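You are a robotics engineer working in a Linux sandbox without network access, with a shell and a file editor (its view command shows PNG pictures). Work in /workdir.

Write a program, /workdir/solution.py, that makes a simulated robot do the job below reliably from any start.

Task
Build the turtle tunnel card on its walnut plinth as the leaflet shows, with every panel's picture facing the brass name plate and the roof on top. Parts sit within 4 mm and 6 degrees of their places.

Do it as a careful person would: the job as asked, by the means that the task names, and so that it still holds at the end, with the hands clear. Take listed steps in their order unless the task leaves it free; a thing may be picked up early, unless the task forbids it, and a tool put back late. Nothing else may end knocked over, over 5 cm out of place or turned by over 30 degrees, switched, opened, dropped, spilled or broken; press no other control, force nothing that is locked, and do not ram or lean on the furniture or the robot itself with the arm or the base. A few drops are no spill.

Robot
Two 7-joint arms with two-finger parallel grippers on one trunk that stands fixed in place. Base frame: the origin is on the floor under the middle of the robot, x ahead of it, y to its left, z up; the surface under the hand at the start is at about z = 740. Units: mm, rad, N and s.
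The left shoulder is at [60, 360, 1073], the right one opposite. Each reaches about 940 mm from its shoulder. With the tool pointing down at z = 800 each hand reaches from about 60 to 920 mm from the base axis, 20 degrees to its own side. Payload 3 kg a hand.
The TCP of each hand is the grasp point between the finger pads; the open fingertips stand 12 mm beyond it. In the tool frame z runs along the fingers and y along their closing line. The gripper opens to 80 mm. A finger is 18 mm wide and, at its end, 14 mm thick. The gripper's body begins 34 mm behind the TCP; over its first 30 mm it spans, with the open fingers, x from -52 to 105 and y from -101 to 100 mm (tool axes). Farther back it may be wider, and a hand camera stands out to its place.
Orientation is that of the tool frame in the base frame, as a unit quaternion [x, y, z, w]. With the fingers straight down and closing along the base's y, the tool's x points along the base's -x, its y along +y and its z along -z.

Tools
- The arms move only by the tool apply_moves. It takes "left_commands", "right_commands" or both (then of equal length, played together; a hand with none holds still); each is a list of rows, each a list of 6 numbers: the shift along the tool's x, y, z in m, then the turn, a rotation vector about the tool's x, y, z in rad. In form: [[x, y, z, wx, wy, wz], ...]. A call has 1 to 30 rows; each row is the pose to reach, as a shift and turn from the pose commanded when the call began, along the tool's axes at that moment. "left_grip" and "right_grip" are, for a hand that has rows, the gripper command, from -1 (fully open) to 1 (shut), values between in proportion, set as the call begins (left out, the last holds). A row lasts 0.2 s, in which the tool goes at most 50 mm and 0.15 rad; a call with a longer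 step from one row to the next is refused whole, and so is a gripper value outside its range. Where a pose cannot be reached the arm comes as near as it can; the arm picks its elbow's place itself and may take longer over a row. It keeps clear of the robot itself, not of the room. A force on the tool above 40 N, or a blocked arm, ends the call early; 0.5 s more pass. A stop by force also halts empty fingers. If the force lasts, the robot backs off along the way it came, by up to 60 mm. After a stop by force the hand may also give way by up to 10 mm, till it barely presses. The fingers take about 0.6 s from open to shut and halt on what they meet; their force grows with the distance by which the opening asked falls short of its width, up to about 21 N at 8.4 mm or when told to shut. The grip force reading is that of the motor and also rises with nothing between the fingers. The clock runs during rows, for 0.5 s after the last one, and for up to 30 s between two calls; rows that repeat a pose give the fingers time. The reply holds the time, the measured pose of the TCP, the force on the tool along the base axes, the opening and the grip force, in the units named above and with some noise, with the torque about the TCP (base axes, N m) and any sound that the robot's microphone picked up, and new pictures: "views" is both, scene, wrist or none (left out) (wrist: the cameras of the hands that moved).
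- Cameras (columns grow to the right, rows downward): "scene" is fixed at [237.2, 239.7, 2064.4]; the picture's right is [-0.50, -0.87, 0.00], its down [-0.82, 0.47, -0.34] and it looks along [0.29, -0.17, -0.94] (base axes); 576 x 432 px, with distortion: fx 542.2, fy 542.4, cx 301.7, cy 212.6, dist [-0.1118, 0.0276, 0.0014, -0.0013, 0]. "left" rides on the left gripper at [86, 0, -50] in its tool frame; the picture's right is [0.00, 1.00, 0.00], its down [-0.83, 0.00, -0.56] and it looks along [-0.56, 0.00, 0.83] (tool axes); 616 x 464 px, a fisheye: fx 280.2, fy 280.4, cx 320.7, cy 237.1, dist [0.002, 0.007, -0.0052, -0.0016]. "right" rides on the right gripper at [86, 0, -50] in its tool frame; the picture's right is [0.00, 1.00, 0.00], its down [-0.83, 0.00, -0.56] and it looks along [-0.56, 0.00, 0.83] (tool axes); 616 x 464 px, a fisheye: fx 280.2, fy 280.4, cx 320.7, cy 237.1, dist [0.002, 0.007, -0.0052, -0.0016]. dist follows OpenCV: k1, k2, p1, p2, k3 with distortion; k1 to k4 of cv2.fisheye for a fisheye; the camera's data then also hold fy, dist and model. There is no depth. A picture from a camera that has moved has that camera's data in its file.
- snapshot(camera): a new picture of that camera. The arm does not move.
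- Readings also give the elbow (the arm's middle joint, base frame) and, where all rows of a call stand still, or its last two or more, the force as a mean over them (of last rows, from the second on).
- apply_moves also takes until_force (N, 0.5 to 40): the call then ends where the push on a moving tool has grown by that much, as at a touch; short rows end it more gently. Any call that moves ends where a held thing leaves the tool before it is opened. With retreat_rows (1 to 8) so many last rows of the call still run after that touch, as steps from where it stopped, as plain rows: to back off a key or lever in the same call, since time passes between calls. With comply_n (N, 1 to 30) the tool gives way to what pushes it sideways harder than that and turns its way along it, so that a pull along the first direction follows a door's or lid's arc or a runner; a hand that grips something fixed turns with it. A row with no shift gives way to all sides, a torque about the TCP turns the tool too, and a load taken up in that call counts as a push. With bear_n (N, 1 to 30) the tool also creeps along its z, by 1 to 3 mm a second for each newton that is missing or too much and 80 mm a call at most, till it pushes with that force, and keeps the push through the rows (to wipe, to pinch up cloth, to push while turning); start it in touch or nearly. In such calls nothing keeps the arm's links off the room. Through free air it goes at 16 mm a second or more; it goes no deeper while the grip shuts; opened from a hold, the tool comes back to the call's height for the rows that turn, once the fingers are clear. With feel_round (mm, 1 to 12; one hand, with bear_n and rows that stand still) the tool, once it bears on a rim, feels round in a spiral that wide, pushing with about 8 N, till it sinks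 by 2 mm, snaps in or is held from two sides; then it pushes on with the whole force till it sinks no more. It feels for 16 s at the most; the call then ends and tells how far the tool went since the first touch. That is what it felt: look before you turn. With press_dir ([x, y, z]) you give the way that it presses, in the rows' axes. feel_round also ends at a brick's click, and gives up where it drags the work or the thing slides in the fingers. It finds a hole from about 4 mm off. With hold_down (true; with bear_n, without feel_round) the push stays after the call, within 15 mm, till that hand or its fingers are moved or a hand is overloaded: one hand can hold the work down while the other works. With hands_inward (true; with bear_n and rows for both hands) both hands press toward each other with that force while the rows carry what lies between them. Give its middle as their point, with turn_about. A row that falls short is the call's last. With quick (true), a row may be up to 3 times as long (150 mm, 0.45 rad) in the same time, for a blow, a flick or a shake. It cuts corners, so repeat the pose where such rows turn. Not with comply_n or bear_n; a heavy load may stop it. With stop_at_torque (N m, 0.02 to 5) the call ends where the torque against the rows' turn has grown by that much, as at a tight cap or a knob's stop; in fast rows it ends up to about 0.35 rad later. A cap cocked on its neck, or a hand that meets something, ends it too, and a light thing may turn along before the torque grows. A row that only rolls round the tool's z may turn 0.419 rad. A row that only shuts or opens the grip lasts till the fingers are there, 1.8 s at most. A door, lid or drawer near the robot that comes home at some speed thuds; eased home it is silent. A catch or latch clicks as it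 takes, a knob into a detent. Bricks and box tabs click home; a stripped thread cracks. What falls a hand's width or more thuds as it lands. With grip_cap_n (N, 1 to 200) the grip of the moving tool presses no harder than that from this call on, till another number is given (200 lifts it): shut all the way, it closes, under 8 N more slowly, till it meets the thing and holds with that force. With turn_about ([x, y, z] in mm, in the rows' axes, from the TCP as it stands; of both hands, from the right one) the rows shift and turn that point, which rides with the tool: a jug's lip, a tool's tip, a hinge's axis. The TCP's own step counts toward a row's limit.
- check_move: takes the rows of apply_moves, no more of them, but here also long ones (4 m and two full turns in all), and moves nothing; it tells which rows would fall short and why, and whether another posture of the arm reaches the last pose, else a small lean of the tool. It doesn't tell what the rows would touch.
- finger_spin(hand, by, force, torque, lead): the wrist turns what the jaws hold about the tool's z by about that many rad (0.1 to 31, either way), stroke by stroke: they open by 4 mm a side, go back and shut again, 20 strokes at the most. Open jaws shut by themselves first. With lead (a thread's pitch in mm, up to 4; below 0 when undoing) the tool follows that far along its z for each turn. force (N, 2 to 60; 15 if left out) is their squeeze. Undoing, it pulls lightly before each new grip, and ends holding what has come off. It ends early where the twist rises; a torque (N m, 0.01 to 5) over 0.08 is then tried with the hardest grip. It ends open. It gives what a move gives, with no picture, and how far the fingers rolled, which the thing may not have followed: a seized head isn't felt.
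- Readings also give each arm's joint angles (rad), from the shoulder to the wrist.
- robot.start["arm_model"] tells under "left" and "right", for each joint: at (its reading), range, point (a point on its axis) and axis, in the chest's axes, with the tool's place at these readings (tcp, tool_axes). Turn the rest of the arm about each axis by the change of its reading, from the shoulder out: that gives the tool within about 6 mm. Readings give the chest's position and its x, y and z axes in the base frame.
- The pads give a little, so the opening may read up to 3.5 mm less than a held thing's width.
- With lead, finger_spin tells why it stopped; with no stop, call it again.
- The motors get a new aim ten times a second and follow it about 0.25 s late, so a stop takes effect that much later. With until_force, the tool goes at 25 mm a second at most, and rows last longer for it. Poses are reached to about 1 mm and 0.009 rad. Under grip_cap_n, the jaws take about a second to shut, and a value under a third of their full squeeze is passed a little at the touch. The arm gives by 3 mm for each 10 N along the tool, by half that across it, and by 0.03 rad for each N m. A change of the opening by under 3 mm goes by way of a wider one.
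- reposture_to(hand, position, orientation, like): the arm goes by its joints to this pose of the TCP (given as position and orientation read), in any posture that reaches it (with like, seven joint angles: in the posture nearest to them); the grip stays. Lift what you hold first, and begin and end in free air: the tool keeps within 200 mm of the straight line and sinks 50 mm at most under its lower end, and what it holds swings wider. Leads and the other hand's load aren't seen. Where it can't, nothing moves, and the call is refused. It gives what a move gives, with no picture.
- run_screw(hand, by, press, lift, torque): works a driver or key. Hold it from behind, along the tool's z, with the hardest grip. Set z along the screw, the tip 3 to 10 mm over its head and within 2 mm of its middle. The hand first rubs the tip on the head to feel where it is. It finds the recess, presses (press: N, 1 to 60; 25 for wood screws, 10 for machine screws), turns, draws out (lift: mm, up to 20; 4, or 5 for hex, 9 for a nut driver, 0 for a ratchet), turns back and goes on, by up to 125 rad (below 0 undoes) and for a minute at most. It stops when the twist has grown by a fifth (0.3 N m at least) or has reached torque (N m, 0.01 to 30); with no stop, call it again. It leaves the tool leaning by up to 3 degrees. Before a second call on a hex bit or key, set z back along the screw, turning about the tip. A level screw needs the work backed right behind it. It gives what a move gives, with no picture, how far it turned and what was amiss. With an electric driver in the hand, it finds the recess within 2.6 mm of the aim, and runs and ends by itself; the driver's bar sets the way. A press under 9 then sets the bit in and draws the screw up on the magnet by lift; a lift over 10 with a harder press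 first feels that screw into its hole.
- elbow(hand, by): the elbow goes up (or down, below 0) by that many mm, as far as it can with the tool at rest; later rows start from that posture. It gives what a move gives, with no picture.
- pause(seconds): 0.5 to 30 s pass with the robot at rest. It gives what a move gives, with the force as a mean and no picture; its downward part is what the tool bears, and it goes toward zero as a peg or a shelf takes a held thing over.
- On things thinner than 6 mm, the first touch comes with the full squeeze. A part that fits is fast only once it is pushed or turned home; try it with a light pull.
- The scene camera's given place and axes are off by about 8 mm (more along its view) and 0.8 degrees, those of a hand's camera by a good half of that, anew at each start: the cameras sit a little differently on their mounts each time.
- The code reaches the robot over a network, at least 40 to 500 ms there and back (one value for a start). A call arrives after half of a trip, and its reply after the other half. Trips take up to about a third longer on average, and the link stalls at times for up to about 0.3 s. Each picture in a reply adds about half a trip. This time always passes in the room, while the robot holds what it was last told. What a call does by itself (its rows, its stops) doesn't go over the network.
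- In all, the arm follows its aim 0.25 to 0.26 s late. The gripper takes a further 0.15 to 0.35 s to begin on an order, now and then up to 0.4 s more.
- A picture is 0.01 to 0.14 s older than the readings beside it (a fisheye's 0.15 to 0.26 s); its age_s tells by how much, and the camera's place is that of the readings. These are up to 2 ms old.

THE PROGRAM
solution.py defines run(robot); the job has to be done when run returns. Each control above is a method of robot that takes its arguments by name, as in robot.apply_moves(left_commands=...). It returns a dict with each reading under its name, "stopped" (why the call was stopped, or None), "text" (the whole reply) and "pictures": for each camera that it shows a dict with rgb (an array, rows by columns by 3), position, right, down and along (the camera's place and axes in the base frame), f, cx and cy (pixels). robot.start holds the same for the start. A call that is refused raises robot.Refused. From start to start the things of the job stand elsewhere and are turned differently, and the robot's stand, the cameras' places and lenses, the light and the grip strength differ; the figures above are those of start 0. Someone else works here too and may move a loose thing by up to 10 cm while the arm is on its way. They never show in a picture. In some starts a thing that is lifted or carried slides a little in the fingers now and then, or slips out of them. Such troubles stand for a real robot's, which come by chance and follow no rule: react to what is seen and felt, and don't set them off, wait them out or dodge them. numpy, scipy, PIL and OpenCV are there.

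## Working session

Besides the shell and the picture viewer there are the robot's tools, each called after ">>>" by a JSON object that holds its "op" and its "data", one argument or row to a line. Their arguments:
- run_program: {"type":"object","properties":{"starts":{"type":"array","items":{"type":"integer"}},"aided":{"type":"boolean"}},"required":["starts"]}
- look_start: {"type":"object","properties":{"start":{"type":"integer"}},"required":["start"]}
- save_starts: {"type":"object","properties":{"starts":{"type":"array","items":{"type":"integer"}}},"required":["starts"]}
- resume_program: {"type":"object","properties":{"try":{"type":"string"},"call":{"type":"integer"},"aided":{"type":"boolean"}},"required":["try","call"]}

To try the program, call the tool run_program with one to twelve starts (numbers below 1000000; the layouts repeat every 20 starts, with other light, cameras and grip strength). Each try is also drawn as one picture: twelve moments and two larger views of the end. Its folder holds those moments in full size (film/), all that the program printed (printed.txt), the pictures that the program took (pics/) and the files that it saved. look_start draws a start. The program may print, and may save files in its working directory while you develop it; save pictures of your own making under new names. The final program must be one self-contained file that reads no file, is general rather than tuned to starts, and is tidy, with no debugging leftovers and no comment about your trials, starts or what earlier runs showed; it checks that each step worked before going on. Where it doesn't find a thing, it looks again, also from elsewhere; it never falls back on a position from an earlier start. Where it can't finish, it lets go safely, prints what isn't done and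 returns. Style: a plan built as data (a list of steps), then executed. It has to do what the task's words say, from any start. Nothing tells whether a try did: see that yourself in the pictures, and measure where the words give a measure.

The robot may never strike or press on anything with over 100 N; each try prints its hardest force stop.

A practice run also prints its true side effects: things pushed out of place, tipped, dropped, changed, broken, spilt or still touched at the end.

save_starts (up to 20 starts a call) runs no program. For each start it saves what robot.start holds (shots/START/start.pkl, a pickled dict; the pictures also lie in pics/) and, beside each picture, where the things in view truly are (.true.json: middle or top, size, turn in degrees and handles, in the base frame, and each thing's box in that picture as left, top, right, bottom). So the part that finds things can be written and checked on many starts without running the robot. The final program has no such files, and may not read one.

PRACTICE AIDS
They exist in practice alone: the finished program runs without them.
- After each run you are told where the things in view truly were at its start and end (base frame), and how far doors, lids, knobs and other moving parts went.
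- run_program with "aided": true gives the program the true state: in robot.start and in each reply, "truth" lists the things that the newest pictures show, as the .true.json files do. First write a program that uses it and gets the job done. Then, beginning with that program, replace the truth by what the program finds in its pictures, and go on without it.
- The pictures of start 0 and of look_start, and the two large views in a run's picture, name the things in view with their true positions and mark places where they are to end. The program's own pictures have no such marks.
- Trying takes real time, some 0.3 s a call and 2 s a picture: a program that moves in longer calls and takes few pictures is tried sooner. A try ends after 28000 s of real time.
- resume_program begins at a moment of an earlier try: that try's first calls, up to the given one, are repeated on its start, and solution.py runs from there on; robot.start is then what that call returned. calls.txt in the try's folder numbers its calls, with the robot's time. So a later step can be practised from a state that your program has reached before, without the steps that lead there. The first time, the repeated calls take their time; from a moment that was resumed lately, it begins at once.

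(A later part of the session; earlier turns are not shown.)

```bash
cd /workdir; cat src/a_geometry.py src/b_shapes.py src/c_vision.py
```

```text
"""Builds the turtle tunnel card: two walls, five picture panels and the roof.

Poses are 4x4 matrices in the base frame, lengths are mm. In the frame of every
part x points to the back of the finished card, y to its left and z up.
"""
from collections import Counter
from dataclasses import dataclass
from functools import cache
from itertools import product

import cv2
import numpy as np
from scipy.spatial.transform import Rotation


# ------------------------------------------------------------------ geometry

def shift(x=0.0, y=0.0, z=0.0):
    pose = np.eye(4)
    pose[:3, 3] = x, y, z
    return pose


def turn(axis, degrees):
    pose = np.eye(4)
    pose[:3, :3] = Rotation.from_euler(axis, degrees, degrees=True).as_matrix()
    return pose


def from_vector(vector):
    """Pose from a shift (mm) and a rotation vector (rad)."""
    pose = shift(*vector[:3])
    pose[:3, :3] = Rotation.from_rotvec(vector[3:]).as_matrix()
    return pose


def pose_from(position, axes):
    pose = shift(*position)
    pose[:3, :3] = Rotation.from_matrix(np.array(axes).T).as_matrix()
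    return pose


def to_vector(pose):
    return np.r_[pose[:3, 3], Rotation.from_matrix(pose[:3, :3]).as_rotvec()]


def inverse(pose):
    return np.linalg.inv(pose)


def transform(pose, points):
    return np.asarray(points) @ pose[:3, :3].T + pose[:3, 3]


def between(start, end, share):
    return start @ from_vector(share * to_vector(inverse(start) @ end))


def gap(first, second):
    """Distance (mm) and angle (degrees) between two poses."""
    vector = to_vector(inverse(first) @ second)
    return np.linalg.norm(vector[:3]), np.degrees(np.linalg.norm(vector[3:]))


def heading(pose):
    return np.degrees(np.arctan2(pose[1, 0], pose[0, 0]))


def at_height(pose, z):
    return shift(z=z - pose[2, 3]) @ pose


def span(limit, step):
    """Evenly spaced values from -limit to limit."""
    return np.linspace(-limit, limit, 2 * int(round(limit / step)) + 1)


def lowest(pose, boxes):
    """Height of the lowest corner of boxes at this pose."""
    return transform(pose, [corner for box in boxes for corner in product(*box.T)])[:, 2].min()


def encloses(boxes, points, margin):
    """Tells whether any of the points is within margin of one of the boxes."""
    return any(np.all((points > low - margin) & (points < high + margin), axis=1).any() for low, high in boxes)


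def crosses_box(origin, points, low, high):
    """Tells for each point whether the line from origin to it runs through the box."""
    direction = points - origin
    direction = np.where(np.abs(direction) < 1e-9, 1e-9, direction)
    first, second = (low - origin) / direction, (high - origin) / direction
    enter = np.minimum(first, second).max(axis=1)
    leave = np.maximum(first, second).min(axis=1)
    return (enter < leave) & (enter < 1) & (leave > 0)


# ------------------------------------------------------------------ the parts of the kit

TABLE_Z = 740.0
BOARD_THICKNESS = 11.0
BOARD_LENGTH = 620.0
PLINTH_HEIGHT = 23.0
SLOT_Y = 56.55
WALL_HEIGHT = 82.0
TAB_HEIGHT = 11.0
TAB_Y = SLOT_Y + 3.0
TENON_DEPTH = 15.0
TENON_WIDTH = 60.0
GROOVE_PITCH = 18.0
PANEL_WIDTH = 110.0
PANEL_HEIGHT = 80.0
HOLDER_LENGTH = 88.0
HOLDER_HEIGHT = 12.0
ROOF_THICKNESS = 6.0
ROOF_HEIGHT = 27.0
AXES = np.eye(3)
NO_FACE = np.zeros(3)


class Shape:
    """Solid boxes, and sample points along the edges that show in a picture.

    A sample holds its place, the edge's direction, a direction across the edge,
    whether that side is brighter (1), darker (-1) or either (0), and the normals
    of two faces: it shows where just one of them is turned to the camera.
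    A pair is two points, one on the part's own colour and one just off it.
    """

    def __init__(self):
        self.boxes = []
        self.samples = np.empty((0, 16))
        self.pairs = np.empty((0, 2, 3))

    @property
    def centre(self):
        return self.boxes[0].mean(axis=0)

    def pair(self, on, off):
        """Adds a pair and its mirror image in y."""
        pair = np.array([on, off], float)
        self.pairs = np.concatenate([self.pairs, [pair, pair * (1, -1, 1)]])

    def line(self, start, end, across, brighter, face, other_face):
        start, end = np.array(start, float), np.array(end, float)
        length = np.linalg.norm(end - start)
        count = max(1, int(length / 3))
        margin = min(1.5 / length, 0.35)
        shares = margin + (1 - 2 * margin) * (np.arange(count) + 0.5) / count
        rest = np.r_[(end - start) / length, across, face, other_face, brighter]
        rows = np.c_[start + np.outer(shares, end - start), np.tile(rest, (count, 1))]
        self.samples = np.vstack([self.samples, rows])
        return self

    def box(self, low, high, brighter=0, without=()):
        """A solid box and its outline, leaving out the edges of the faces (axis, side) given."""
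        corners = np.array([low, high], float)
        self.boxes.append(corners)
        for along, i, j in product(range(3), (0, 1), (0, 1)):
            u, v = (along + 1) % 3, (along + 2) % 3
            if (u, i) in without or (v, j) in without:
                continue
            ends = corners.copy()
            ends[:, u], ends[:, v] = corners[i, u], corners[j, v]
            faces = AXES[u] * (2 * i - 1), AXES[v] * (2 * j - 1)
            self.line(*ends, -faces[0] - faces[1], brighter, *faces)
        return self

    def add(self, other, pose):
        """Takes in the boxes and edges of another shape, which stands square to this one."""
        directions = (other.samples[:, 3:15].reshape(-1, 3) @ pose[:3, :3].T).reshape(-1, 12)
        self.samples = np.vstack([self.samples, np.c_[transform(pose, other.samples[:, :3]), directions, other.samples[:, 15]]])
        self.boxes += [np.sort(transform(pose, box), axis=0) for box in other.boxes]

    def patch(self, centre, half_x, half_y, brighter):
        """A rectangle on an upper face that is brighter or darker than that face."""
        for side in (-1, 1):
            for a, b in ((AXES[0] * half_x, AXES[1] * half_y), (AXES[1] * half_y, AXES[0] * half_x)):
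                middle = np.array(centre) + side * a
                self.line(middle - b, middle + b, -side * a / np.linalg.norm(a), brighter, AXES[2], NO_FACE)
        return self


def board_shape():
    """The board under the kit, in the frame of the plinth as it first stands."""
    return Shape().box((-135, -BOARD_LENGTH / 2, -100), (115, BOARD_LENGTH / 2, -PLINTH_HEIGHT))


def plinth_shape():
    shape = Shape().box((-67.7, -75, -PLINTH_HEIGHT), (52.9, 75, 0), -1, without=[(2, 0)])
    shape.patch((-57.9, 0, 1.2), 6, 35, 1)
    for side in (-1, 1):
        shape.patch((0, side * SLOT_Y, 0), 30.3, 6.3, -1)
    for x in (-22, 0, 22):
        shape.pair((x, SLOT_Y - 12, 0), (x, SLOT_Y, 0))
        shape.pair((x, SLOT_Y + 12, 0), (x, SLOT_Y, 0))
        shape.pair((2 * x - 8, 69, 0), (2 * x - 8, 85, 0))
        shape.pair((46, 35 + x, 0), (61, 35 + x, 0))
    for y in (6, 17, 28):
        shape.pair((-45, y, 0), (-58, y, 0))
    shape.pair((-58, 44, 0), (-58, 29, 0))
    for end in (-1, 1):
        shape.pair((end * 37, SLOT_Y, 0), (end * 24, SLOT_Y, 0))
    return shape


def wall_shape():
    """The origin is under the wall's body, and the grooves face its -y."""
    shape = Shape().box((-47.8, -6, 0), (47.8, 6, WALL_HEIGHT))
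    shape.box((-15, 0, WALL_HEIGHT), (15, 6, WALL_HEIGHT + TAB_HEIGHT - 1), without=[(2, 0), (2, 1)])
    shape.boxes.append(np.array([(-TENON_WIDTH / 2, -6, -TENON_DEPTH), (TENON_WIDTH / 2, 6, 0)]))
    for groove, side in product(range(-2, 3), (-1, 1)):
        x = groove * GROOVE_PITCH
        across = -side * AXES[0]
        shape.line((x + side * 1.3, -6, 8), (x + side * 1.3, -6, WALL_HEIGHT - 6), across, -1, -AXES[1], NO_FACE)
        shape.line((x + side * 2.35, -6, WALL_HEIGHT), (x + side * 2.35, 0, WALL_HEIGHT), across, -1, AXES[2], NO_FACE)
    pairs = [((x + 5, -6, z), (x, -6, z)) for x in GROOVE_PITCH * np.arange(-2, 3) for z in (25, 65)]
    pairs += [((x, y, WALL_HEIGHT), (x, 3.3 * y, WALL_HEIGHT)) for x in (-43, -27, 27, 43) for y in (-3, 3)]
    pairs += [((end * 44, y, z), (end * 52, y, z)) for end in (-1, 1)
              for y, z in ((3, 82), (-6, 50), (-6, 20), (0, 68), (0, 35), (0, 8))]
    pairs += [((x, 0, WALL_HEIGHT - 5), (x, 0, WALL_HEIGHT + 8)) for x in (-42, -28, 28, 42)]
    pairs += [((end * x, 0, z), (end * 39, 0, -9)) for end in (-1, 1) for x, z in ((24, -9), (39, 6))]
    pairs += [((x, 0, -9), (x, 0, -23)) for x in (-20, 20)]
    shape.pairs = np.array(pairs, float)
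    return shape


def panel_shape(hidden_foot):
    """The origin is under the panel, and the picture faces its -x. So much of its foot's middle does not show."""
    shape = Shape().box((-1, -PANEL_WIDTH / 2, 0), (1, PANEL_WIDTH / 2, PANEL_HEIGHT))
    shape.samples = shape.samples[(shape.samples[:, 2] > 0) | (np.abs(shape.samples[:, 1]) >= hidden_foot / 2)]
    for z in range(10, 76, 9):
        shape.pair((-1, 51.5, z), (0, 59, z))
    for y in range(7, 52, 11):
        shape.pair((-1, y, 77), (0, y, 86))
    for y in np.arange(49, hidden_foot / 2, -11):
        shape.pair((-1, y, 5), (-1, y, -6))
    return shape


def marks_at(*spots):
    """Pairs for spots (y, z) where a panel lacks its colour, though it has it half a turn round its middle."""
    return np.array([[(0, -y, PANEL_HEIGHT - z), (0, y, z)] for y, z in spots], float)


def roof_shape():
    shape = Shape().box((-50, -72, 0), (50, 72, ROOF_THICKNESS), -1)
    shape.boxes.append(np.array([(-7, -25, ROOF_THICKNESS), (7, 25, ROOF_HEIGHT)]))
    for side in (-1, 1):
        shape.patch((0, side * TAB_Y, ROOF_THICKNESS), 15.8, 3.9, -1)
        for y in (10, 35, 60):
            shape.pair((side * 43, y, ROOF_THICKNESS), (side * 58, y, 0))
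        for x in (14, 40):
            shape.pair((side * x, 67, ROOF_THICKNESS), (side * x, 80, 0))
    return shape


# ------------------------------------------------------------------ seeing

FISHEYE_RIM = 295.0
HAND_OUTLINE = np.array([(-35, -101, -260), (35, 101, -33)], float)


def finger_boxes(opening):
    """Boxes in the tool frame that hold the fingers."""
    inner = opening / 2
    boxes = np.array([[(-10, inner - 1, -7), (10, inner + 15, 13)], [(-12, inner + 5, -34), (12, inner + 26, -5)]])
    return [*boxes, *np.sort(boxes * (1, -1, 1), axis=1)]


class View:
    """One picture from a hand's camera, with the hands that stood in its way."""

    def __init__(self, picture, hand, solids):
        self.picture, self.hand, self.solids = picture, hand, solids
        self.given = pose_from(picture["position"], [picture["right"], picture["down"], picture["along"]])
        self.image = cv2.GaussianBlur(picture["rgb"].astype(np.float32), (0, 0), 0.6)
        self.mount_error = np.eye(4)    # what the hand's calibration leaves over for this picture

    @property
    def camera(self):
        return shift(*-self.hand.camera_offset) @ self.given @ self.hand.mount_error @ self.mount_error

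    def pixels(self, points):
        """Pixels of points that are given in the camera's frame."""
        picture = self.picture
        x, y, z = points[..., 0], points[..., 1], points[..., 2]
        k = [float(value) for value in picture["dist"]]
        radius = np.hypot(x, y) + 1e-6
        angle = np.minimum(np.arctan2(radius, z), 1.3)
        a = angle * angle
        scale = angle * (1 + a * (k[0] + a * (k[1] + a * (k[2] + a * k[3])))) / radius
        return np.stack([picture["cx"] + picture["f"] * x * scale, picture["cy"] + picture["fy"] * y * scale], axis=-1)

    def project(self, points):
        return self.pixels(transform(inverse(self.camera), points))

    def within(self, pixels):
        height, width = self.image.shape[:2]
        u, v = pixels[..., 0], pixels[..., 1]
        inside = (u > 4) & (v > 4) & (u < width - 5) & (v < height - 5)
        return inside & (np.hypot(u - self.picture["cx"], v - self.picture["cy"]) < FISHEYE_RIM)

    def sees(self, points, things):
        """Tells which points lie in the picture with no hand or thing before them."""
        seen = self.within(self.project(points))
        solids = self.solids + [(thing.pose, thing.shape.boxes) for thing in things if thing.pose is not None]
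        for pose, boxes in solids:
            back = inverse(pose)
            origin, local = transform(back, self.camera[:3, 3]), transform(back, points)
            for low, high in boxes:
                seen &= ~crosses_box(origin, local, low + 0.2, high - 0.2)
        return seen

    def edge_samples(self, thing, things):
        samples = thing.shape.samples
        sight = transform(inverse(thing.pose), self.camera[:3, 3]) - samples[:, :3]
        facing = [(sight * samples[:, k:k + 3]).sum(axis=1) > 0 for k in (9, 12)]
        samples = samples[facing[0] != facing[1]]
        return samples[self.sees(transform(thing.pose, samples[:, :3]), things)]

    def find_edges(self, pose, samples, radius):
        """Looks across each sample for its edge: (found, offset in pixels, normal in the picture)."""
        place = self.project(transform(pose, samples[:, :3]))
        along = self.project(transform(pose, samples[:, :3] + 0.5 * samples[:, 3:6])) - place
        across = self.project(transform(pose, samples[:, :3] + 0.5 * samples[:, 6:9])) - place
        along /= np.linalg.norm(along, axis=1, keepdims=True) + 1e-9
        normal = along[:, ::-1] * (-1, 1)
        normal *= np.where((across * normal).sum(axis=1) < 0, -1, 1)[:, None]
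        steps = np.arange(-radius - 1, radius + 1.01, 0.25)
        profile = 0
        for side in (-1, 0, 1):
            spots = ((place + side * along)[:, None] + steps[:, None] * normal[:, None]).astype(np.float32)
            profile = profile + cv2.remap(self.image, spots, None, cv2.INTER_CUBIC) / 3
        slope, steps = profile[:, 4:] - profile[:, :-4], steps[2:-2]
        strength = np.sqrt((slope ** 2).mean(axis=2))
        strength[slope.sum(axis=2) * samples[:, 15:] < 0] = 0
        middle = strength[:, 1:-1]
        peaks = (middle >= strength[:, :-2]) & (middle > strength[:, 2:]) & (middle > 3)
        merit = peaks * np.sqrt(middle) * np.exp(-0.5 * (steps[1:-1] / radius) ** 2)
        best, rows = merit.argmax(axis=1) + 1, np.arange(len(samples))
        before, top, after = (strength[rows, best + k] for k in (-1, 0, 1))
        offset = steps[best] + 0.125 * (before - after) / np.minimum(before - 2 * top + after, -1e-6)
        return peaks.any(axis=1), offset, normal


def freedom(x, y, z, roll, pitch, yaw):
    """How far a pose may be off along (mm) and about (degrees) its own axes."""
    return np.r_[x, y, z, np.radians([roll, pitch, yaw])]


UNKNOWN_MOUNT = freedom(5, 5, 8, 0.8, 0.8, 0.8)
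KNOWN_MOUNT = freedom(0.7, 0.7, 1, 0.2, 0.2, 0.2)
PROBES = [from_vector(1e-4 * row) for row in np.eye(6)]
WIDE = (12, 10, 8, 6, 4, 3, 2, 2)
NARROW = (5, 4, 3, 2, 2)


def fit(unknown, views, things, radii, hands=()):
    """Moves things till their edges match the pictures.

    unknown maps each thing to its freedom, and things are all that may hide them. The cameras of
    the hands given are calibrated along with them; with none, each picture gives way a little.
    """
    mounts = dict.fromkeys(hands, UNKNOWN_MOUNT) or dict.fromkeys(views, KNOWN_MOUNT)
    for view in views:
        view.mount_error = np.eye(4)
    owners = [*unknown, *mounts]
    firsts = [thing.pose for thing in unknown] + [owner.mount_error for owner in mounts]
    stiffness = 1 / np.concatenate([*unknown.values(), *mounts.values()]) ** 2
    state = np.zeros(6 * len(owners))
    for radius in radii:
        slopes, offsets = [np.zeros((0, len(state)))], [np.zeros(0)]
        for view, thing in product(views, unknown):
            samples = view.edge_samples(thing, things)
            if not len(samples):
                continue
            found, offset, normal = view.find_edges(thing.pose, samples, radius)
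            points, normal = samples[found, :3], normal[found]
            relative = inverse(view.camera) @ thing.pose
            varied = {thing: [relative @ probe for probe in PROBES],
                      view.hand if hands else view: [inverse(probe) @ relative for probe in PROBES]}
            place = view.pixels(transform(relative, points))
            slope = np.zeros((len(points), len(state)))
            for owner, poses in varied.items():
                for k, pose in enumerate(poses):
                    moved = view.pixels(transform(pose, points)) - place
                    slope[:, 6 * owners.index(owner) + k] = (moved * normal).sum(axis=1) / 1e-4
            slopes.append(slope)
            offsets.append(offset[found])
        slope, offset = np.vstack(slopes), np.concatenate(offsets)
        step = np.zeros_like(state)
        for scale in np.geomspace(radius, radius / 5, 10):
            weight = 1 / (1 + ((offset - slope @ step) / scale) ** 2) ** 2 / scale
            normal_matrix = slope.T @ (slope * weight[:, None]) + np.diag(stiffness)
            step = np.linalg.solve(normal_matrix, slope.T @ (weight * offset) - stiffness * state)
        state += step
        for owner, first, vector in zip(owners, firsts, state.reshape(-1, 6)):
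            setattr(owner, "pose" if owner in unknown else "mount_error", first @ from_vector(vector))


def support(thing, views, things):
    """Share of the thing's visible edge samples that the pictures bear out."""
    hits = total = 0
    for view in views:
        samples = view.edge_samples(thing, things)
        if len(samples):
            found, offset, _ = view.find_edges(thing.pose, samples, 2)
            hits += np.count_nonzero(found & (np.abs(offset) < 1))
            total += len(samples)
    return hits / max(total, 30)
```

```bash
cd /workdir; cat src/d_search.py src/e_motion.py src/f_plan.py
```

```text
def likeness(tones, colour):
    """How like the colour the tones (logarithms of red, green and blue) are, from 0 to 1."""
    difference = tones - np.log(np.array(colour, np.float32))
    brightness = difference.mean(axis=-1)
    tint = ((difference - brightness[..., None]) ** 2).sum(axis=-1)
    return np.exp(-0.5 * (tint / 0.2 ** 2 + (brightness / 0.5) ** 2))


def resemblance(thing, views, poses, pairs):
    """For each pose, how well the thing's colour ends in the pictures where the pairs say that it does."""
    points = pairs.reshape(-1, 3).astype(np.float32)
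    total = np.zeros(len(poses))
    for view in views:
        tones = np.log(cv2.GaussianBlur(view.image, (0, 0), 0.7) + 4)
        alike = np.array([likeness(tones, colour).ravel() for colour in thing.colours])
        tones = tones.reshape(-1, 3)
        for first in range(0, len(poses), 20000):
            relative = (inverse(view.camera) @ poses[first:first + 20000]).astype(np.float32)
            pixels = view.pixels(points @ relative[:, :3, :3].transpose(0, 2, 1) + relative[:, None, :3, 3])
            inside = view.within(pixels)
            index = np.where(inside, np.rint(pixels) @ np.float32([1, view.image.shape[1]]), 0).astype(int)
            on, off = index[:, 0::2], index[:, 1::2]
            contrast = np.minimum(np.abs(tones[on] - tones[off]) @ np.float32([1.2, 1.2, 1.2]), 1)
            from_behind = ((relative[:, :3, 0] * relative[:, :3, 3]).sum(axis=1, keepdims=True) < 0).astype(int)
            merit = alike[from_behind, on] * contrast * (inside[:, 0::2] & inside[:, 1::2])
            total[first:first + 20000] += merit.mean(axis=1)
    return total / len(views)


def spread_poses(centre, reach_x, reach_y, step, orientations):
    """Every orientation at every point of a level grid about the centre."""
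    x, y = np.meshgrid(span(reach_x, step), span(reach_y, step))
    poses = np.repeat((centre @ np.array(orientations))[:, None], x.size, axis=1)
    poses[:, :, :3, 3] += np.outer(x, centre[:3, 0]) + np.outer(y, centre[:3, 1])
    return poses.reshape(-1, 4, 4)


def likeliest(thing, views, poses, count):
    """The few distinct poses that resemble the pictures most."""
    pairs = thing.shape.pairs
    for stride, keep in ((7, 30000), (3, 3000)):
        if len(poses) > keep:
            poses = poses[np.argsort(-resemblance(thing, views, poses, pairs[::stride]))[:keep]]
    merits = resemblance(thing, views, poses, pairs)
    chosen = []
    for index in np.argsort(-merits)[:500]:
        if all(np.any(np.greater(gap(poses[index], pose), (8, 12))) for pose in chosen):
            chosen.append(poses[index])
            if len(chosen) == count:
                break
    return chosen


def colour_match(thing, views, things):
    """The resemblance of the thing as it stands, counting only what the cameras can see of it."""
    total = count = 0
    for view in views:
        pairs = thing.shape.pairs
        pairs = pairs[view.sees(transform(thing.pose, pairs[:, 0]), [each for each in things if each is not thing])]
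        if len(pairs):
            total += len(pairs) * resemblance(thing, [view], thing.pose[None], pairs)[0]
            count += len(pairs)
    return total / max(count, 6)


def heart_votes(pose, hearts, view, things):
    """How well the picture agrees (above 0) that a panel's red hearts show from its front and not from behind."""
    spots = transform(pose, np.concatenate([hearts, np.multiply(hearts, (1, 1.17, 1))]))
    tones = np.log(cv2.remap(view.image, view.project(spots)[None].astype(np.float32), None, cv2.INTER_LINEAR)[0] + 4)
    on, beside = np.split(tones[:, 0] - tones[:, 1], 2)
    votes = np.where(on - beside > 0.14, -1, 1) * np.logical_and(*np.split(view.sees(spots, things), 2))
    sight = view.camera[:3, 3] - spots.mean(axis=0)
    from_behind = pose[:3, 0] @ sight / np.linalg.norm(sight)
    return from_behind * abs(from_behind) * votes.sum()


def settle(thing, guesses, loose, views, things, radii=WIDE):
    """Fits the thing from the best of the guesses. Returns how well the pictures bear that out."""
    def fit_from(guess):
        thing.pose = guess
        fit({thing: loose}, views, things, radii)
        return support(thing, views, things)

    def merit(guess):
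        return fit_from(guess) * np.sqrt(resemblance(thing, views, thing.pose[None], thing.shape.pairs)[0] + 0.01)

    return fit_from(max(guesses, key=merit) if len(guesses) > 1 else guesses[0])

# ------------------------------------------------------------------ moving

DOWN = turn("y", 180)
CAMERA_PLACE = np.array([86.0, 0.0, -50.0])
CAMERA_AXIS = np.array([-0.562, 0.0, 0.827])
MOST_ROWS = 30
PLAIN_POSTURE = np.array([0.0, 0.4, 0.0, 1.9, 0.0, 0.85, 0.0])
POSTURE_PULL = 1e-5 * np.array([0.01, 0.01, 6.0, 0.01, 1.0, 0.01, 0.01])
LEAST_ELBOW_BEND, EASY_ELBOW_BEND = 0.55, 0.85
MOST_TWIST = 0.6
EASY_RADIUS = 470.0


class Trouble(Exception):
    """Something did not go as it should."""


class Hand:
    """One arm: its readings, its kinematics, the pose that it was told last and its camera's calibration."""

    def __init__(self, side, start):
        self.side = side
        self.sign = 1 if side == "left" else -1
        model = {name: np.array(value) for name, value in start["arm_model"][side].items()}
        chest = pose_from(start["chest position"], start["chest axes"])
        self.pivots, self.axes = transform(chest, model["point"]), model["axis"] @ chest[:3, :3].T
        self.first_joints, self.limits = model["at"], model["range"]
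        self.mount_error = np.eye(4)
        self.camera_offset = np.zeros(3)
        self.least_y = -np.inf      # of its elbow and wrist
        self.read(start)
        self.first_tool = self.aim = self.tool
        self.aim_doubt = 1.0

    def read(self, reply):
        self.tool = shift(*reply[f"{self.side}_position"])
        self.tool[:3, :3] = Rotation.from_quat(reply[f"{self.side}_orientation"]).as_matrix()
        self.opening = reply[f"{self.side}_gripper_width"]
        self.force = np.array(reply.get(f"{self.side}_mean force", reply[f"{self.side}_contact_force"]))
        self.joints = np.array(reply[f"{self.side}_joint angles"])

    def chain(self, joints):
        """The tool's pose, and the pivot and axis of each joint, at these joint angles."""
        motion, pivots, axes = np.eye(4), [], []
        turns = Rotation.from_rotvec(self.axes * (joints - self.first_joints)[:, None]).as_matrix()
        for pivot, axis, rotation in zip(self.pivots, self.axes, turns):
            pivots.append(transform(motion, pivot))
            axes.append(motion[:3, :3] @ axis)
            step = shift(*pivot - rotation @ pivot)
            step[:3, :3] = rotation
            motion = motion @ step
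        return motion @ self.first_tool, np.array(pivots), np.array(axes)

    def posture(self, pose):
        """Joint angles for this pose with little twist in the arm, or None if it is out of reach."""
        plain = PLAIN_POSTURE.copy()
        plain[0] = np.radians(self.bearing(pose[:3, 3]))
        plain[6] = plain[0] - np.radians(self.swing(pose))
        joints, low, high = plain, self.limits[:, 0] + 0.1, self.limits[:, 1] - 0.1
        low[3] = LEAST_ELBOW_BEND
        for _ in range(25):
            tool, pivots, axes = self.chain(joints)
            error = np.r_[(pose - tool)[:3, 3] / 1000, Rotation.from_matrix(pose[:3, :3] @ tool[:3, :3].T).as_rotvec()]
            free = (low < joints) & (joints < high)
            slopes = np.c_[np.cross(axes, tool[:3, 3] - pivots) / 1000, axes].T * free
            step = np.linalg.solve(slopes.T @ slopes + np.diag(POSTURE_PULL),
                                   slopes.T @ error + POSTURE_PULL * (plain - joints) * free)
            joints = np.clip(joints + step / max(1, np.abs(step).max() / 0.3), low, high)
            if np.abs(step).max() < 1e-3:
                break
        return joints if np.linalg.norm(error) < 2e-3 else None

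    def swing(self, pose):
        """Turn of the hand in degrees: 0 with its camera looking ahead, 90 looking inward."""
        return (-self.sign * (heading(pose @ turn("z", 90)) - 90) + 90) % 360 - 90

    def can_reach(self, pose):
        joints = self.posture(pose)
        return (joints is not None and joints[3] > EASY_ELBOW_BEND and abs(joints[2]) < MOST_TWIST
                and self.chain(joints)[1][3:, 1].min() > self.least_y)

    def bearing(self, point):
        """Degrees by which the arm turns inward to point at this place."""
        x, y, _ = point - self.pivots[0]
        return -self.sign * np.degrees(np.arctan2(y, x))

    def viewpoint(self, target, swing, tilt, distance, floor):
        """A pose within reach, no lower than floor, from which the camera sees the target.

        The fingers tilt away from the shoulder, so that the forearm need not roll.
        """
        pose = shift(*target)
        for _ in range(4):
            bearing = self.bearing(pose[:3, 3])
            pointing = turn("z", -self.sign * bearing) @ turn("y", -tilt) @ turn("z", self.sign * (bearing - swing)) @ DOWN
            pose = shift(*target) @ pointing @ shift(*(-CAMERA_PLACE - distance * CAMERA_AXIS))
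        return self.within_reach(at_height(pose, max(pose[2, 3], floor)))

    def within_reach(self, pose):
        """The pose, shifted toward the shoulder or away from it till the arm gets there."""
        outward = (pose[:3, 3] - self.pivots[0]) * (1, 1, 0)
        radius = np.linalg.norm(outward)
        for new_radius in np.linspace(radius, EASY_RADIUS, 30):
            shifted = shift(*(new_radius / radius - 1) * outward) @ pose
            if self.can_reach(shifted):
                return shifted
        raise Trouble(f"the {self.side} hand cannot get to where it would look from")


def trace(start, waypoints, pace):
    """Poses through the waypoints, at most pace mm apart, that start and end each leg gently."""
    poses = []
    for end in waypoints:
        distance, angle = gap(start, end)
        if max(distance, angle) < 0.01 and poses:
            continue
        count = max(1, int(np.ceil(max(distance / pace, angle / 7.0))))
        steps = np.array([0.5] + [1.0] * (count - 1) + [0.5]) if count > 1 else np.ones(1)
        poses += [between(start, end, share) for share in np.cumsum(steps) / steps.sum()]
        start = end
    return poses


class Arms:
    """Moves the hands and takes pictures."""

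    def __init__(self, robot):
        self.robot = robot
        self.hands = [Hand(side, robot.start) for side in ("left", "right")]

    def other(self, hand):
        return self.hands[1 - self.hands.index(hand)]

    def take_reply(self, hand, end, reply):
        """Reads the reply to a move to end. Returns why that was stopped, or None."""
        for each in self.hands:
            each.read(reply)
        hand.aim = end
        if reply["stopped"]:
            hand.aim, hand.aim_doubt = hand.tool, 4.0
        return reply["stopped"]

    def play(self, hand, poses, opening=None, **options):
        """One call along these poses. Returns why it was stopped, or None."""
        back = inverse(hand.aim)
        options[f"{hand.side}_commands"] = [(to_vector(back @ pose) * (1e-3, 1e-3, 1e-3, 1, 1, 1)).tolist() for pose in poses]
        if opening is not None:
            options[f"{hand.side}_grip"] = 1 - min(opening, 80) / 40
        hand.aim_doubt += gap(hand.aim, poses[-1])[0] / 300
        try:
            stopped = self.take_reply(hand, poses[-1], self.robot.apply_moves(**options))
        except self.robot.Refused as refusal:
            raise Trouble(f"a move was refused: {refusal}") from refusal
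        if "bear_n" in options:
            hand.aim, hand.aim_doubt = hand.tool, 4.0
        return stopped

    def move(self, hand, waypoints, pace=30.0, opening=None):
        """Moves the hand through free air in straight lines."""
        poses = trace(hand.aim, waypoints, pace) + [waypoints[-1]]
        for first in range(0, len(poses), MOST_ROWS):
            stopped = self.play(hand, poses[first:first + MOST_ROWS], opening)
            if stopped:
                raise Trouble(f"a move was stopped: {stopped}")
        distance, angle = gap(hand.aim, hand.tool)
        # The tool lands scattered about its aim, so each landing tells a little about where that is.
        hand.aim_doubt += 10 * (distance > 2.5)
        gain = hand.aim_doubt / (hand.aim_doubt + 1)
        hand.aim, hand.aim_doubt = between(hand.aim, hand.tool, gain), gain
        if distance > 6 or angle > 2.5:
            self.reposture(hand, hand.tool, hand.joints)    # gives up the aim that is out of reach
            raise Trouble(f"the {hand.side} hand fell short of its aim")

    def reposture(self, hand, end, joints):
        """Takes the arm by its joints to this pose and posture. Tells whether it found a way."""
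        try:
            reply = self.robot.reposture_to(hand=hand.side, position=end[:3, 3].tolist(), like=joints.tolist(),
                                            orientation=Rotation.from_matrix(end[:3, :3]).as_quat().tolist())
        except self.robot.Refused:
            return False
        hand.aim_doubt = 0.3
        stopped = self.take_reply(hand, end, reply)
        if stopped:
            raise Trouble(f"a move was stopped: {stopped}")
        return True

    def travel(self, hand, end):
        """Moves the hand through free air by its joints, which keeps the arm untwisted, near a straight line."""
        joints = hand.posture(end)
        if joints is None:
            raise Trouble(f"the {hand.side} hand cannot reach far enough")
        middle = hand.chain((hand.joints + joints) / 2)[0]
        stray = middle[:3, 3] - (hand.aim + end)[:3, 3] / 2
        if gap(hand.aim, end)[0] > 80 and (stray[2] < -8 or np.linalg.norm(stray) > 40):
            self.travel(hand, shift(*-stray) @ middle)
            self.travel(hand, end)
        elif not self.reposture(hand, end, joints):
            self.move(hand, [shift(*-stray) @ middle, end])

    def feel(self, hand, end, force, pace):
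        """Moves straight to end, or till the push has grown by force. Tells whether something is in the way."""
        start, before = hand.aim, hand.force
        poses = trace(start, [end], max(pace, gap(start, end)[0] / (MOST_ROWS - 5)))
        stopped = self.play(hand, poses + [end] * 2, until_force=force)
        way = end[:3, 3] - start[:3, 3]
        if stopped:
            hand.aim = between(start, end, (hand.tool[:3, 3] - start[:3, 3]) @ way / (way @ way))
        return bool(stopped) or (before - hand.force) @ way / np.linalg.norm(way) > 0.7 * force

    def grip(self, hand, opening):
        self.play(hand, [hand.aim] * 3, opening)

    def look(self, hand):
        picture = self.robot.snapshot(camera=hand.side)["pictures"][hand.side]
        return View(picture, hand, [(each.tool, [HAND_OUTLINE, *finger_boxes(each.opening)]) for each in self.hands])

    def look_both(self):
        return [self.look(hand) for hand in self.hands]


# ------------------------------------------------------------------ the plan

UP = (0, 0, 1)
BAR_LEANS = sorted(product((0, 10, -10, 20, -20, 30, -30), (0, 8, -8, 16, -16), (0, 180)),
                   key=lambda leans: np.hypot(leans[0], 2 * leans[1]))


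@dataclass(frozen=True, eq=False)
class Grip:
    """One way to hold a part, in that part's frame."""
    pose: np.ndarray            # of the tool
    width: float
    play: float                 # how much wider than that the fingers come
    way: tuple = UP             # the side that they come from
    spare: float = 0.0          # by how much the ground may stop them short
    slant: float = 0.0          # degrees by which the pads turn the part as they shut

    def tool(self, part_pose, distance=0.0):
        return part_pose @ shift(*np.multiply(distance, self.way)) @ self.pose @ turn("x", self.slant)


@dataclass(frozen=True, eq=False)
class Bar:
    """Where the fingers can straddle a part that lies flat. The frame has y across it and z out of the face."""
    frame: np.ndarray
    width: float

    def grips(self, part_pose, ground):
        """The grips on it that get the fingertips past the part's face, the most upright first."""
        up = (part_pose @ self.frame)[2]
        upright = np.degrees(np.arctan2(up[0], up[2]))
        for lean, side_lean, half in BAR_LEANS:
            pointing = turn("y", upright + lean) @ turn("x", side_lean) @ turn("z", half) @ DOWN
            tool = self.frame @ pointing
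            if abs(pointing[2, 2]) > 0.8 and lowest(part_pose @ tool, finger_boxes(self.width + 8)) > ground - 13:
                yield Grip(tool, self.width, 8, tuple(-tool[:3, 2]), spare=13)


@dataclass(frozen=True, eq=False)
class Kind:
    """How one kind of part stands before use, how it may lie after a fall, and how it is gripped and joined."""
    shape: Shape
    rest_height: float          # of its origin over the board
    stances: list               # the orientations that it may have there
    search_area: tuple          # how far about the plinth it is looked for
    search_step: float
    slack: np.ndarray           # how far a fit may move it from a guess
    holder: Shape = None        # in which it stands there
    falls: list = ()            # the orientations that it may have after a fall
    bare_shape: Shape = None    # with the edges that show only then
    grips: list = ()            # with which it can be put in its place, the best first
    entry: float = 0.0          # height over its place at which it starts to engage
    hover: float = 0.0          # height over its place at which it clears the card
    symmetries: tuple = (np.eye(4),)


@dataclass(frozen=True, eq=False)
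class Step:
    """Puts one part in its place, which is given in the plinth's frame."""
    name: str
    kind: Kind
    colours: tuple              # of the part's front and back
    place: np.ndarray
    bars: list = ()
    marks: np.ndarray = None    # pairs that tell its top from its foot
    hearts: list = ()           # red spots that tell its front from a back of much the same colour


def top_grips(poses, width, plays, slants=(0,)):
    return [Grip(pose @ turn("z", half), width, play, slant=slant)
            for play in plays for slant in slants for pose in poses for half in (0, 180)]


def upright_bars(width, *spots):
    """Bars beside a panel's window, at these spots (y, z)."""
    return [Bar(shift(0, *spot) @ turn("y", 90), width) for spot in spots]


def level_bars(width, *spots):
    """Bars over or under a panel's window, at these spots (y, z)."""
    return [Bar(bar.frame @ turn("z", 90), width) for bar in upright_bars(width, *spots)]


def edge_grip(side, height, half):
    """A grip on a panel's side edge, with the camera toward its foot unless that is turned by a half turn."""
    place = (0, side * (PANEL_WIDTH / 2 + 4), height)
    pose = pose_from(place, [-AXES[2], side * AXES[0], -side * AXES[1]]) @ turn("z", half)
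    return Grip(pose, 2, 12, way=(0, side, 0))


def toppled(axis, normal):
    """Orientations of a flat part that has tipped about this axis, standing on its foot or on its side."""
    tipped = [turn(axis, side * pitch) for pitch in (4, 15, 30, 50, 68, 80, 90, 100, 112) for side in (1, -1)]
    sideways = [stance @ turn(normal, 90) for stance in tipped[:8]]
    return [turn("z", yaw) @ stance for yaw in span(90, 7.5) for stance in tipped + sideways]


ACROSS = turn("z", 90) @ DOWN
PLINTH = Kind(
    plinth_shape(), rest_height=PLINTH_HEIGHT, stances=[turn("z", yaw) for yaw in span(45, 5)],
    search_area=(240, 400), search_step=5.0, slack=freedom(10, 10, 10, 0.01, 0.01, 5))
WALL = Kind(
    wall_shape(), rest_height=TENON_DEPTH, stances=[turn("z", 0), turn("z", 180)],
    search_area=(130, 130), search_step=2.5, slack=freedom(4, 4, 1, 1, 1, 4), falls=toppled("x", "y"),
    holder=Shape().box((-36, -12, -TENON_DEPTH), (36, 12, 0)),
    grips=top_grips([shift(z=WALL_HEIGHT - 12) @ turn("y", -lean) @ DOWN for lean in (0, 10)], 12, [24]),
    entry=TENON_DEPTH, hover=40)
PANEL = Kind(
    panel_shape(HOLDER_LENGTH), bare_shape=panel_shape(0), rest_height=0, stances=[turn("y", lean) for lean in (-4, 0, 4)],
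    search_area=(150, 330), search_step=3.0, slack=freedom(4, 4, 0.2, 0.1, 3, 3), falls=toppled("y", "x"),
    holder=Shape().box((-7.5, -HOLDER_LENGTH / 2, 0), (7.5, HOLDER_LENGTH / 2, HOLDER_HEIGHT)),
    grips=top_grips([shift(0, side * offset, PANEL_HEIGHT - 4.5) @ turn("x", -side * lean) @ ACROSS
                     for offset, lean in ((0, 0), (0, 8), (12, 14), (25, 20), (30, 25)) for side in (1, -1)],
                    2, [22, 4])
    + top_grips([shift(z=PANEL_HEIGHT - 3) @ ACROSS], 2, [32], slants=(15, -15, 28, -28, 40, -40)),
    entry=WALL_HEIGHT - 1, hover=108)
ROOF = Kind(
    roof_shape(), rest_height=-4, stances=[turn("z", yaw) for yaw in range(0, 180, 6)],
    search_area=(300, 450), search_step=6.0, slack=freedom(6, 6, 5, 6, 6, 5),
    falls=[turn("z", yaw) @ turn(axis, pitch) for yaw in range(0, 180, 10) for axis in "xy" for pitch in span(45, 15)],
    grips=top_grips([shift(z=20.5) @ turn("x", lean) @ ACROSS for lean in (0, 8, -8, 14, -14)], 13, [26])
    + top_grips([shift(z=20.5) @ DOWN], 48, [26]),
    entry=TAB_HEIGHT, hover=35, symmetries=(turn("z", 0), turn("z", 180)))
WALNUT, IVORY, WHITE = (118, 84, 66), (185, 176, 156), (200, 195, 178)
TENON = Bar(shift(z=-11) @ turn("x", 90) @ turn("z", 90), TENON_WIDTH)

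PLAN = [
    Step("left wall", WALL, (IVORY, IVORY), shift(y=SLOT_Y), [TENON]),
    Step("right wall", WALL, (IVORY, IVORY), shift(y=-SLOT_Y) @ turn("z", 180), [TENON]),
    Step("blue bubble panel", PANEL, ((46, 61, 99), WHITE), shift(2 * GROOVE_PITCH, 0, 1),
         [], marks_at((29, 52), (-22, 53.5), (-4, 67), (0, 20.5))),
    Step("teal wave panel", PANEL, ((54, 112, 105), WHITE), shift(GROOVE_PITCH, 0, 1),
         upright_bars(18, (46, 46), (-46, 46))
         + level_bars(22, (25, 69), (-25, 69)) + level_bars(34, (25, 17), (-25, 17)),
         marks_at((18.5, 56), (-6.5, 56), (-31, 56))),
    Step("green turtle panel", PANEL, ((83, 117, 54), WHITE), shift(0, 0, 1),
         upright_bars(13, (48.5, 41)) + level_bars(19, (31.5, 70.5)),
         marks_at((33, 55), (29, 32), (-12, 60), (0, 67.5))),
    Step("pink coral panel", PANEL, ((159, 92, 94), WHITE), shift(-GROOVE_PITCH, 0, 1),
         upright_bars(11, (-49.5, 47)) + level_bars(19, (-28, 70.5)) + level_bars(21, (8, 10.5), (-10, 10.5)),
         marks_at((20, 66), (-20, 66), (-27, 47), (35, 55))),
    Step("cream window panel", PANEL, ((154, 142, 110), WHITE), shift(-2 * GROOVE_PITCH, 0, 1),
         upright_bars(20, (45, 40.5), (-45, 40.5))
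         + level_bars(19, (23, 70.5), (-23, 70.5)) + level_bars(20, (23, 10), (-23, 10)),
         marks_at((0, 71.3), (10.5, 70.5), (-10.5, 70.5), (21, 67.5), (-21, 67.5),
                  *product((46, 41, -41, -46), (74, 11))),
         list(product([0], (43.5, -43.5), (72.5, 9.5)))),
    Step("roof", ROOF, (WALNUT, WALNUT), shift(z=WALL_HEIGHT)),
]
```

```bash
cd /workdir; cat src/g_bench.py
```

```text
# ------------------------------------------------------------------ the workbench as the robot knows it

SURE, LIKELY, CERTAIN = 0.6, 0.72, 0.8
SAME_COLOUR, CLEAR_COLOUR = 0.28, 0.4
LEAST_SAMPLES = 40
LOOK_HEIGHT = 135.0
# The gripper's housing, its camera with the block across from that, and the wrist.
GRIPPER_BODY = np.array([[(-25, -101, -145), (25, 101, -34)], [(-53, -17, -145), (108, 17, -44)],
                         [(-46, -46, -145), (46, 46, -105)], [(-80, -101, -260), (80, 101, -145)]], float)
RIGHT_LIMIT = 505.0     # the room ends on the right, so elbow and wrist stay this near to the card there
ON_BOARD = freedom(1.5, 1.5, 0.01, 0.01, 0.01, 1)
IN_SLOT = freedom(0.7, 0.4, 0.1, 0.2, 0.1, 0.4)
IN_PLACE = freedom(1, 1, 1, 1, 1, 1)
ANYHOW = freedom(5, 5, 5, 5, 5, 5)
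LOOKS = ((-20, 0), (40, -18), (90, 0), (150, 0))
# Heights over the plinth on which a fallen part may rest: board, holder, table, plinth, walls, tabs.
FLOORS = (-PLINTH_HEIGHT, HOLDER_HEIGHT - PLINTH_HEIGHT, -PLINTH_HEIGHT - BOARD_THICKNESS, 0,
          WALL_HEIGHT, WALL_HEIGHT + TAB_HEIGHT)


@dataclass(eq=False)
class Thing:
    shape: Shape
    colours: tuple
    pose: np.ndarray = None
    slack: np.ndarray = None    # how far a closer look may move it
    views: list = ()            # that showed it since it was last lost
    home: np.ndarray = None     # where it last stood fit to be taken by its top

    @property
    def centre(self):
        return transform(self.pose, self.shape.centre)


def level(height):
    """The z of this height over the plinth."""
    return TABLE_Z + BOARD_THICKNESS + PLINTH_HEIGHT + height


class Bench:
    """Knows where the things are, looks for them, and gets the hands about among them."""

    def __init__(self, arms):
        self.arms, self.hands = arms, arms.hands
        self.board = Thing(board_shape(), ())
        self.plinth = Thing(PLINTH.shape, (WALNUT, WALNUT))
        self.parts = {step: Thing(step.kind.shape, step.colours) for step in PLAN}
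        self.things = [self.plinth, *self.parts.values()]
        self.fixtures = [self.board]
        self.built = []

    # ---- getting about

    def go(self, hand, end):
        """Takes the hand to end, passing over all things."""
        first, last = (at_height(pose, max(level(LOOK_HEIGHT), pose[2, 3])) for pose in (hand.aim, end))
        if first[2, 3] > hand.aim[2, 3] + 2:
            self.arms.move(hand, [first])
        if max(gap(hand.aim, last)) > 2:
            self.arms.travel(hand, last)
        if last[2, 3] > end[2, 3] + 2:
            self.arms.move(hand, [end])

    def park(self, hand):
        self.go(hand, shift(480, self.plinth.pose[1, 3] + hand.sign * 370, level(245)) @ DOWN)

    def park_both(self):
        for hand in sorted(self.hands, key=lambda hand: hand.tool[2, 3]):
            self.park(hand)

    def look_from(self, hand, target, swing, tilt, distance):
        self.go(hand, hand.viewpoint(target, swing, tilt, distance, level(LOOK_HEIGHT)))
        return self.arms.look(hand)

    def watch_pose(self, hand):
        """From here the hand's camera sees the other hand work on the card."""
        target = transform(self.plinth.pose, (0, 0, 85))
        target[1] += hand.sign * max(0, self.sideways(hand, self.arms.other(hand).aim[:3, 3]))
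        return hand.viewpoint(target, 65, 40, 255, level(LOOK_HEIGHT))

    def is_watching(self, hand):
        return gap(hand.aim, self.watch_pose(hand))[0] < 20

    def watch(self, hand):
        if not self.is_watching(hand):
            self.arms.grip(hand, 80)
            self.go(hand, self.watch_pose(hand))

    def sideways(self, hand, point):
        """How far this point lies from the card toward the hand's own side."""
        return hand.sign * (point[1] - self.plinth.pose[1, 3])

    def nearest_hands(self, point):
        return sorted(self.hands, key=lambda hand: -self.sideways(hand, point))

    def is_clear(self, pose, boxes, part, margin=3):
        """Tells whether boxes at this pose keep off all things but the part."""
        return not any(encloses(boxes, transform(inverse(pose) @ thing.pose, thing.shape.samples[:, :3]), margin)
                       for thing in self.things + self.fixtures if thing is not part and thing.pose is not None)

    # ---- the card

    def set_plinth(self, pose):
        self.plinth.pose = pose
        for step in self.built:
            self.parts[step].pose = pose @ step.place

    def card(self):
        """The plinth and the walls in it, as one thing, and all things that may hide it."""
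        shape, walls = plinth_shape(), [step for step in self.built if step.kind is WALL]
        for step in walls:
            shape.add(step.kind.shape, step.place)
        for step in self.built:
            if step.kind is PANEL:      # a groove that is filled no longer shows
                shape.samples = shape.samples[np.abs(shape.samples[:, 0] - step.place[0, 3]) > 3]
        card = Thing(shape, self.plinth.colours, self.plinth.pose)
        return card, [card] + [part for step, part in self.parts.items() if step not in walls]

    def place_of(self, step):
        """Where the step's part belongs, going by the walls as they stand once they are in."""
        if step.kind is WALL:
            return self.plinth.pose @ step.place
        x = step.place[0, 3]
        left, right = (transform(inverse(self.plinth.pose) @ self.parts[wall].pose, (side * x, 0, WALL_HEIGHT))
                       for wall, side in zip(PLAN, (1, -1)))
        middle, across = (left + right) / 2, left - right
        yaw = np.degrees(np.arctan2(-across[0], across[1]))
        return self.plinth.pose @ shift(middle[0], middle[1], step.place[2, 3]) @ turn("z", yaw)

    def measure(self, part, guesses, loose, views):
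        """Fits the part and the card together to the pictures. Tells whether these bear that out."""
        walls = [self.parts[step] for step in self.built if step.kind is WALL]
        unknown = {self.plinth: ON_BOARD, part: loose, **dict.fromkeys(walls, IN_SLOT)}
        plinth, results = self.plinth.pose, []
        for guess in guesses:
            self.set_plinth(plinth)
            part.pose = guess
            fit(unknown, views, self.things, NARROW)
            card, things = self.card()
            backing = support(part, views, things), support(card, views, things)
            results.append((backing, [thing.pose for thing in unknown]))
            if backing[0] > CERTAIN:
                break
        backing, poses = max(results, key=lambda result: result[0])
        for thing, pose in zip(unknown, poses):
            thing.pose = pose
        if min(backing) < SURE:
            self.set_plinth(plinth)
        return min(backing) >= SURE

    def is_in_place(self, step):
        place = self.plinth.pose @ step.place
        gaps = [gap(self.parts[step].pose, place @ symmetry) for symmetry in step.kind.symmetries]
        return any(distance < 3 and angle < 4 for distance, angle in gaps)

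    def shows_in_place(self, step, views):
        """Tells whether the pictures show the step's part in its place."""
        part = self.parts[step]
        return (self.measure(part, [self.place_of(step)], IN_PLACE, views) and self.is_in_place(step)
                and colour_match(part, views, self.things) > SAME_COLOUR)

    # ---- finding things

    def find_plinth(self):
        """Looks from ever new places till the plinth is found. Returns the last pictures."""
        card, _ = self.card()
        poses = spread_poses(shift(660, 0, level(0)), *PLINTH.search_area, PLINTH.search_step, PLINTH.stances)
        for x, y in ((540, 230), (620, 150), (460, 150)):
            for hand in sorted(self.hands, key=lambda hand: hand.sign * hand.tool[1, 3]):
                self.go(hand, shift(x, hand.sign * y, level(275)) @ DOWN)
            views, results = self.arms.look_both(), []
            for view in views:
                results.append((settle(card, likeliest(card, [view], poses, 3), PLINTH.slack, [view], [card]), card.pose))
            backing, pose = max(results, key=lambda result: result[0])
            if backing > SURE:
                self.set_plinth(pose)
                return views
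        raise Trouble("the plinth is not to be seen")

    def check_card(self):
        """Looks whether the card has moved, and finds it again if it has. Returns the pictures."""
        height = self.plinth.pose[2, 3]
        for attempt in range(2):
            views = []
            for hand in self.hands:
                self.park(self.arms.other(hand))
                views.append(self.look_from(hand, self.plinth.pose[:3, 3], 40, 15, 230))
            card, things = self.card()
            poses = spread_poses(card.pose, 120, 120, 3, [turn("z", yaw) for yaw in span(30, 3)])
            guesses = [card.pose] + likeliest(card, views, poses, 4)
            if settle(card, guesses, freedom(6, 6, 0.01, 0.01, 0.01, 4), views, things) > SURE:
                self.set_plinth(at_height(card.pose, height))
                return views
            if not attempt:
                self.find_plinth()
                self.set_plinth(at_height(self.plinth.pose, height))
        raise Trouble("the card is not to be seen")

    def survey(self):
        """Finds the plinth, calibrates the hands' cameras on it, and finds the parts."""
        overview = self.find_plinth()
        close, wide, centre = [], list(overview), self.plinth.pose[:3, 3]
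        for hand in self.hands:
            self.park(self.arms.other(hand))
            offsets = []
            for swing, tilt in ((-35, 0), (30, 28), (60, -15), (125, 0)):
                close.append(self.look_from(hand, centre, swing, tilt, 200))
                offsets.append(close[-1].given[:3, 3] - transform(hand.tool, CAMERA_PLACE))
            hand.camera_offset = np.mean(offsets, axis=0)
            for swing, tilt, distance in ((40, 0, 300), (0, 15, 260)):
                wide.append(self.look_from(hand, centre + (0, hand.sign * 230, 0), swing, tilt, distance))
        fit({self.plinth: PLINTH.slack}, close, self.things, (24, 20, 16, 14) + WIDE, self.hands)
        fit({self.plinth: PLINTH.slack}, close + wide, self.things, NARROW, self.hands)
        if support(self.plinth, close, self.things) < SURE:
            raise Trouble("the pictures of the plinth do not agree")
        self.board.pose = self.plinth.pose
        for hand in self.hands:
            hand.least_y = min(self.board.pose[1, 3] - RIGHT_LIMIT, hand.pivots[0, 1] - 20)
        for step in PLAN:
            views = overview + close[0:2] + close[4:6] if step.kind is WALL else wide
            part, kind = self.parts[step], step.kind
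            if self.recognise(part, self.standing_guesses(step, views), kind.slack, views, SURE) and kind.holder:
                part.home = part.pose
                self.fixtures.append(Thing(kind.holder, (), part.pose))

    def recognise(self, part, guesses, slack, views, least_support, least_colour=SAME_COLOUR):
        """Fits the part from these guesses. Tells whether it is there; if not, its pose is None."""
        part.slack = slack
        if (settle(part, guesses, slack, views, self.things) < least_support
                or not len(self.vacant(part.pose[None], part))
                or colour_match(part, views, self.things) < least_colour):
            part.pose = None
        return part.pose is not None

    def vacant(self, poses, part):
        """Those of the poses at which no other thing takes up the part's middle."""
        for thing in self.things:
            if thing is not part and thing.pose is not None:
                low, high = thing.shape.boxes[0]
                local = transform(inverse(thing.pose), poses[:, :3, :3] @ part.shape.centre + poses[:, :3, 3])
                poses = poses[np.any((local < low - 12) | (local > high + (12, 12, 0)), axis=1)]
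        return poses

    def standing_guesses(self, step, views):
        """Where the pictures may show the part as it stands before use."""
        part, kind = self.parts[step], step.kind
        centre = shift(0, 200 * np.sign(step.place[1, 3]), kind.rest_height - PLINTH_HEIGHT)
        poses = spread_poses(self.plinth.pose @ centre, *kind.search_area, kind.search_step, kind.stances)
        return likeliest(part, views, self.vacant(poses, part), 3)

    def fallen_guesses(self, step, views, spot, floor):
        """Where the pictures may show the part as it lies on this floor near this spot."""
        part = self.parts[step]
        falls = [fall @ shift(*-part.shape.centre) for fall in step.kind.falls]
        stances = [shift(z=-lowest(fall, part.shape.boxes)) @ fall for fall in falls]
        centre = shift(*spot[:2], level(floor)) @ turn("z", heading(self.plinth.pose @ step.place))
        return likeliest(part, views, self.vacant(spread_poses(centre, 110, 110, 5, stances), part), 3)

    def is_plausible(self, part, views):
        """Tells whether enough of the part would show as it stands, and none would be in the plinth or the board."""
        points = transform(part.pose, part.shape.samples[:, :3])
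        return (np.mean([len(view.edge_samples(part, self.things)) for view in views]) > LEAST_SAMPLES
                and not any(encloses(ground.shape.boxes, transform(inverse(ground.pose), points), -3)
                            for ground in (self.plinth, self.board)))

    def find_part(self, step, views, spot):
        """Tells whether the pictures show the step's part, standing or lying. If not, its pose is None."""
        part, kind = self.parts[step], step.kind
        part.shape = kind.shape
        guesses = self.standing_guesses(step, views)
        if self.recognise(part, guesses, kind.slack, views, CERTAIN) and self.is_plausible(part, views):
            return True
        part.shape = kind.bare_shape or kind.shape
        for floor in FLOORS:
            guesses = guesses + self.fallen_guesses(step, views, spot, floor)
            if self.recognise(part, guesses, ANYHOW, views, LIKELY, CLEAR_COLOUR) and self.is_plausible(part, views):
                self.orient(step, views)
                return True
            guesses = []
        part.pose = None
        return False

    def orient(self, step, views):
        """Turns a panel's pose over if the pictures show that front and back, or top and foot, have changed places."""
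        part = self.parts[step]
        others = [thing for thing in self.things + self.fixtures if thing is not part]
        if step.hearts and sum(heart_votes(part.pose, step.hearts, view, others) for view in views) < -1:
            part.pose = part.pose @ shift(z=PANEL_HEIGHT) @ turn("y", 180)
        if step.marks is not None:
            poses = np.array([part.pose, part.pose @ shift(z=PANEL_HEIGHT) @ turn("x", 180)])
            part.pose = poses[np.argmax(resemblance(part, views, poses, step.marks) + (0.06, 0))]

    def look_around(self, step):
        """Looks again for the card, and from ever more places for the step's part."""
        part = self.parts[step]
        spots = [] if part.pose is None else [np.r_[part.centre[:2], level(0)]]
        part.pose = None
        if self.shows_in_place(step, self.check_card()):
            return
        part.pose = None
        for spot in spots + list(transform(self.plinth.pose, [(-20, 220, 0), (-20, -220, 0), (0, 0, 0)])):
            hand, other = self.nearest_hands(spot)
            self.park(other)
            views = [self.look_from(hand, spot, swing, tilt, 240) for swing, tilt in LOOKS]
            if self.find_part(step, views, spot):
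                part.views = views
                return
        raise Trouble("the part is not to be seen")
```

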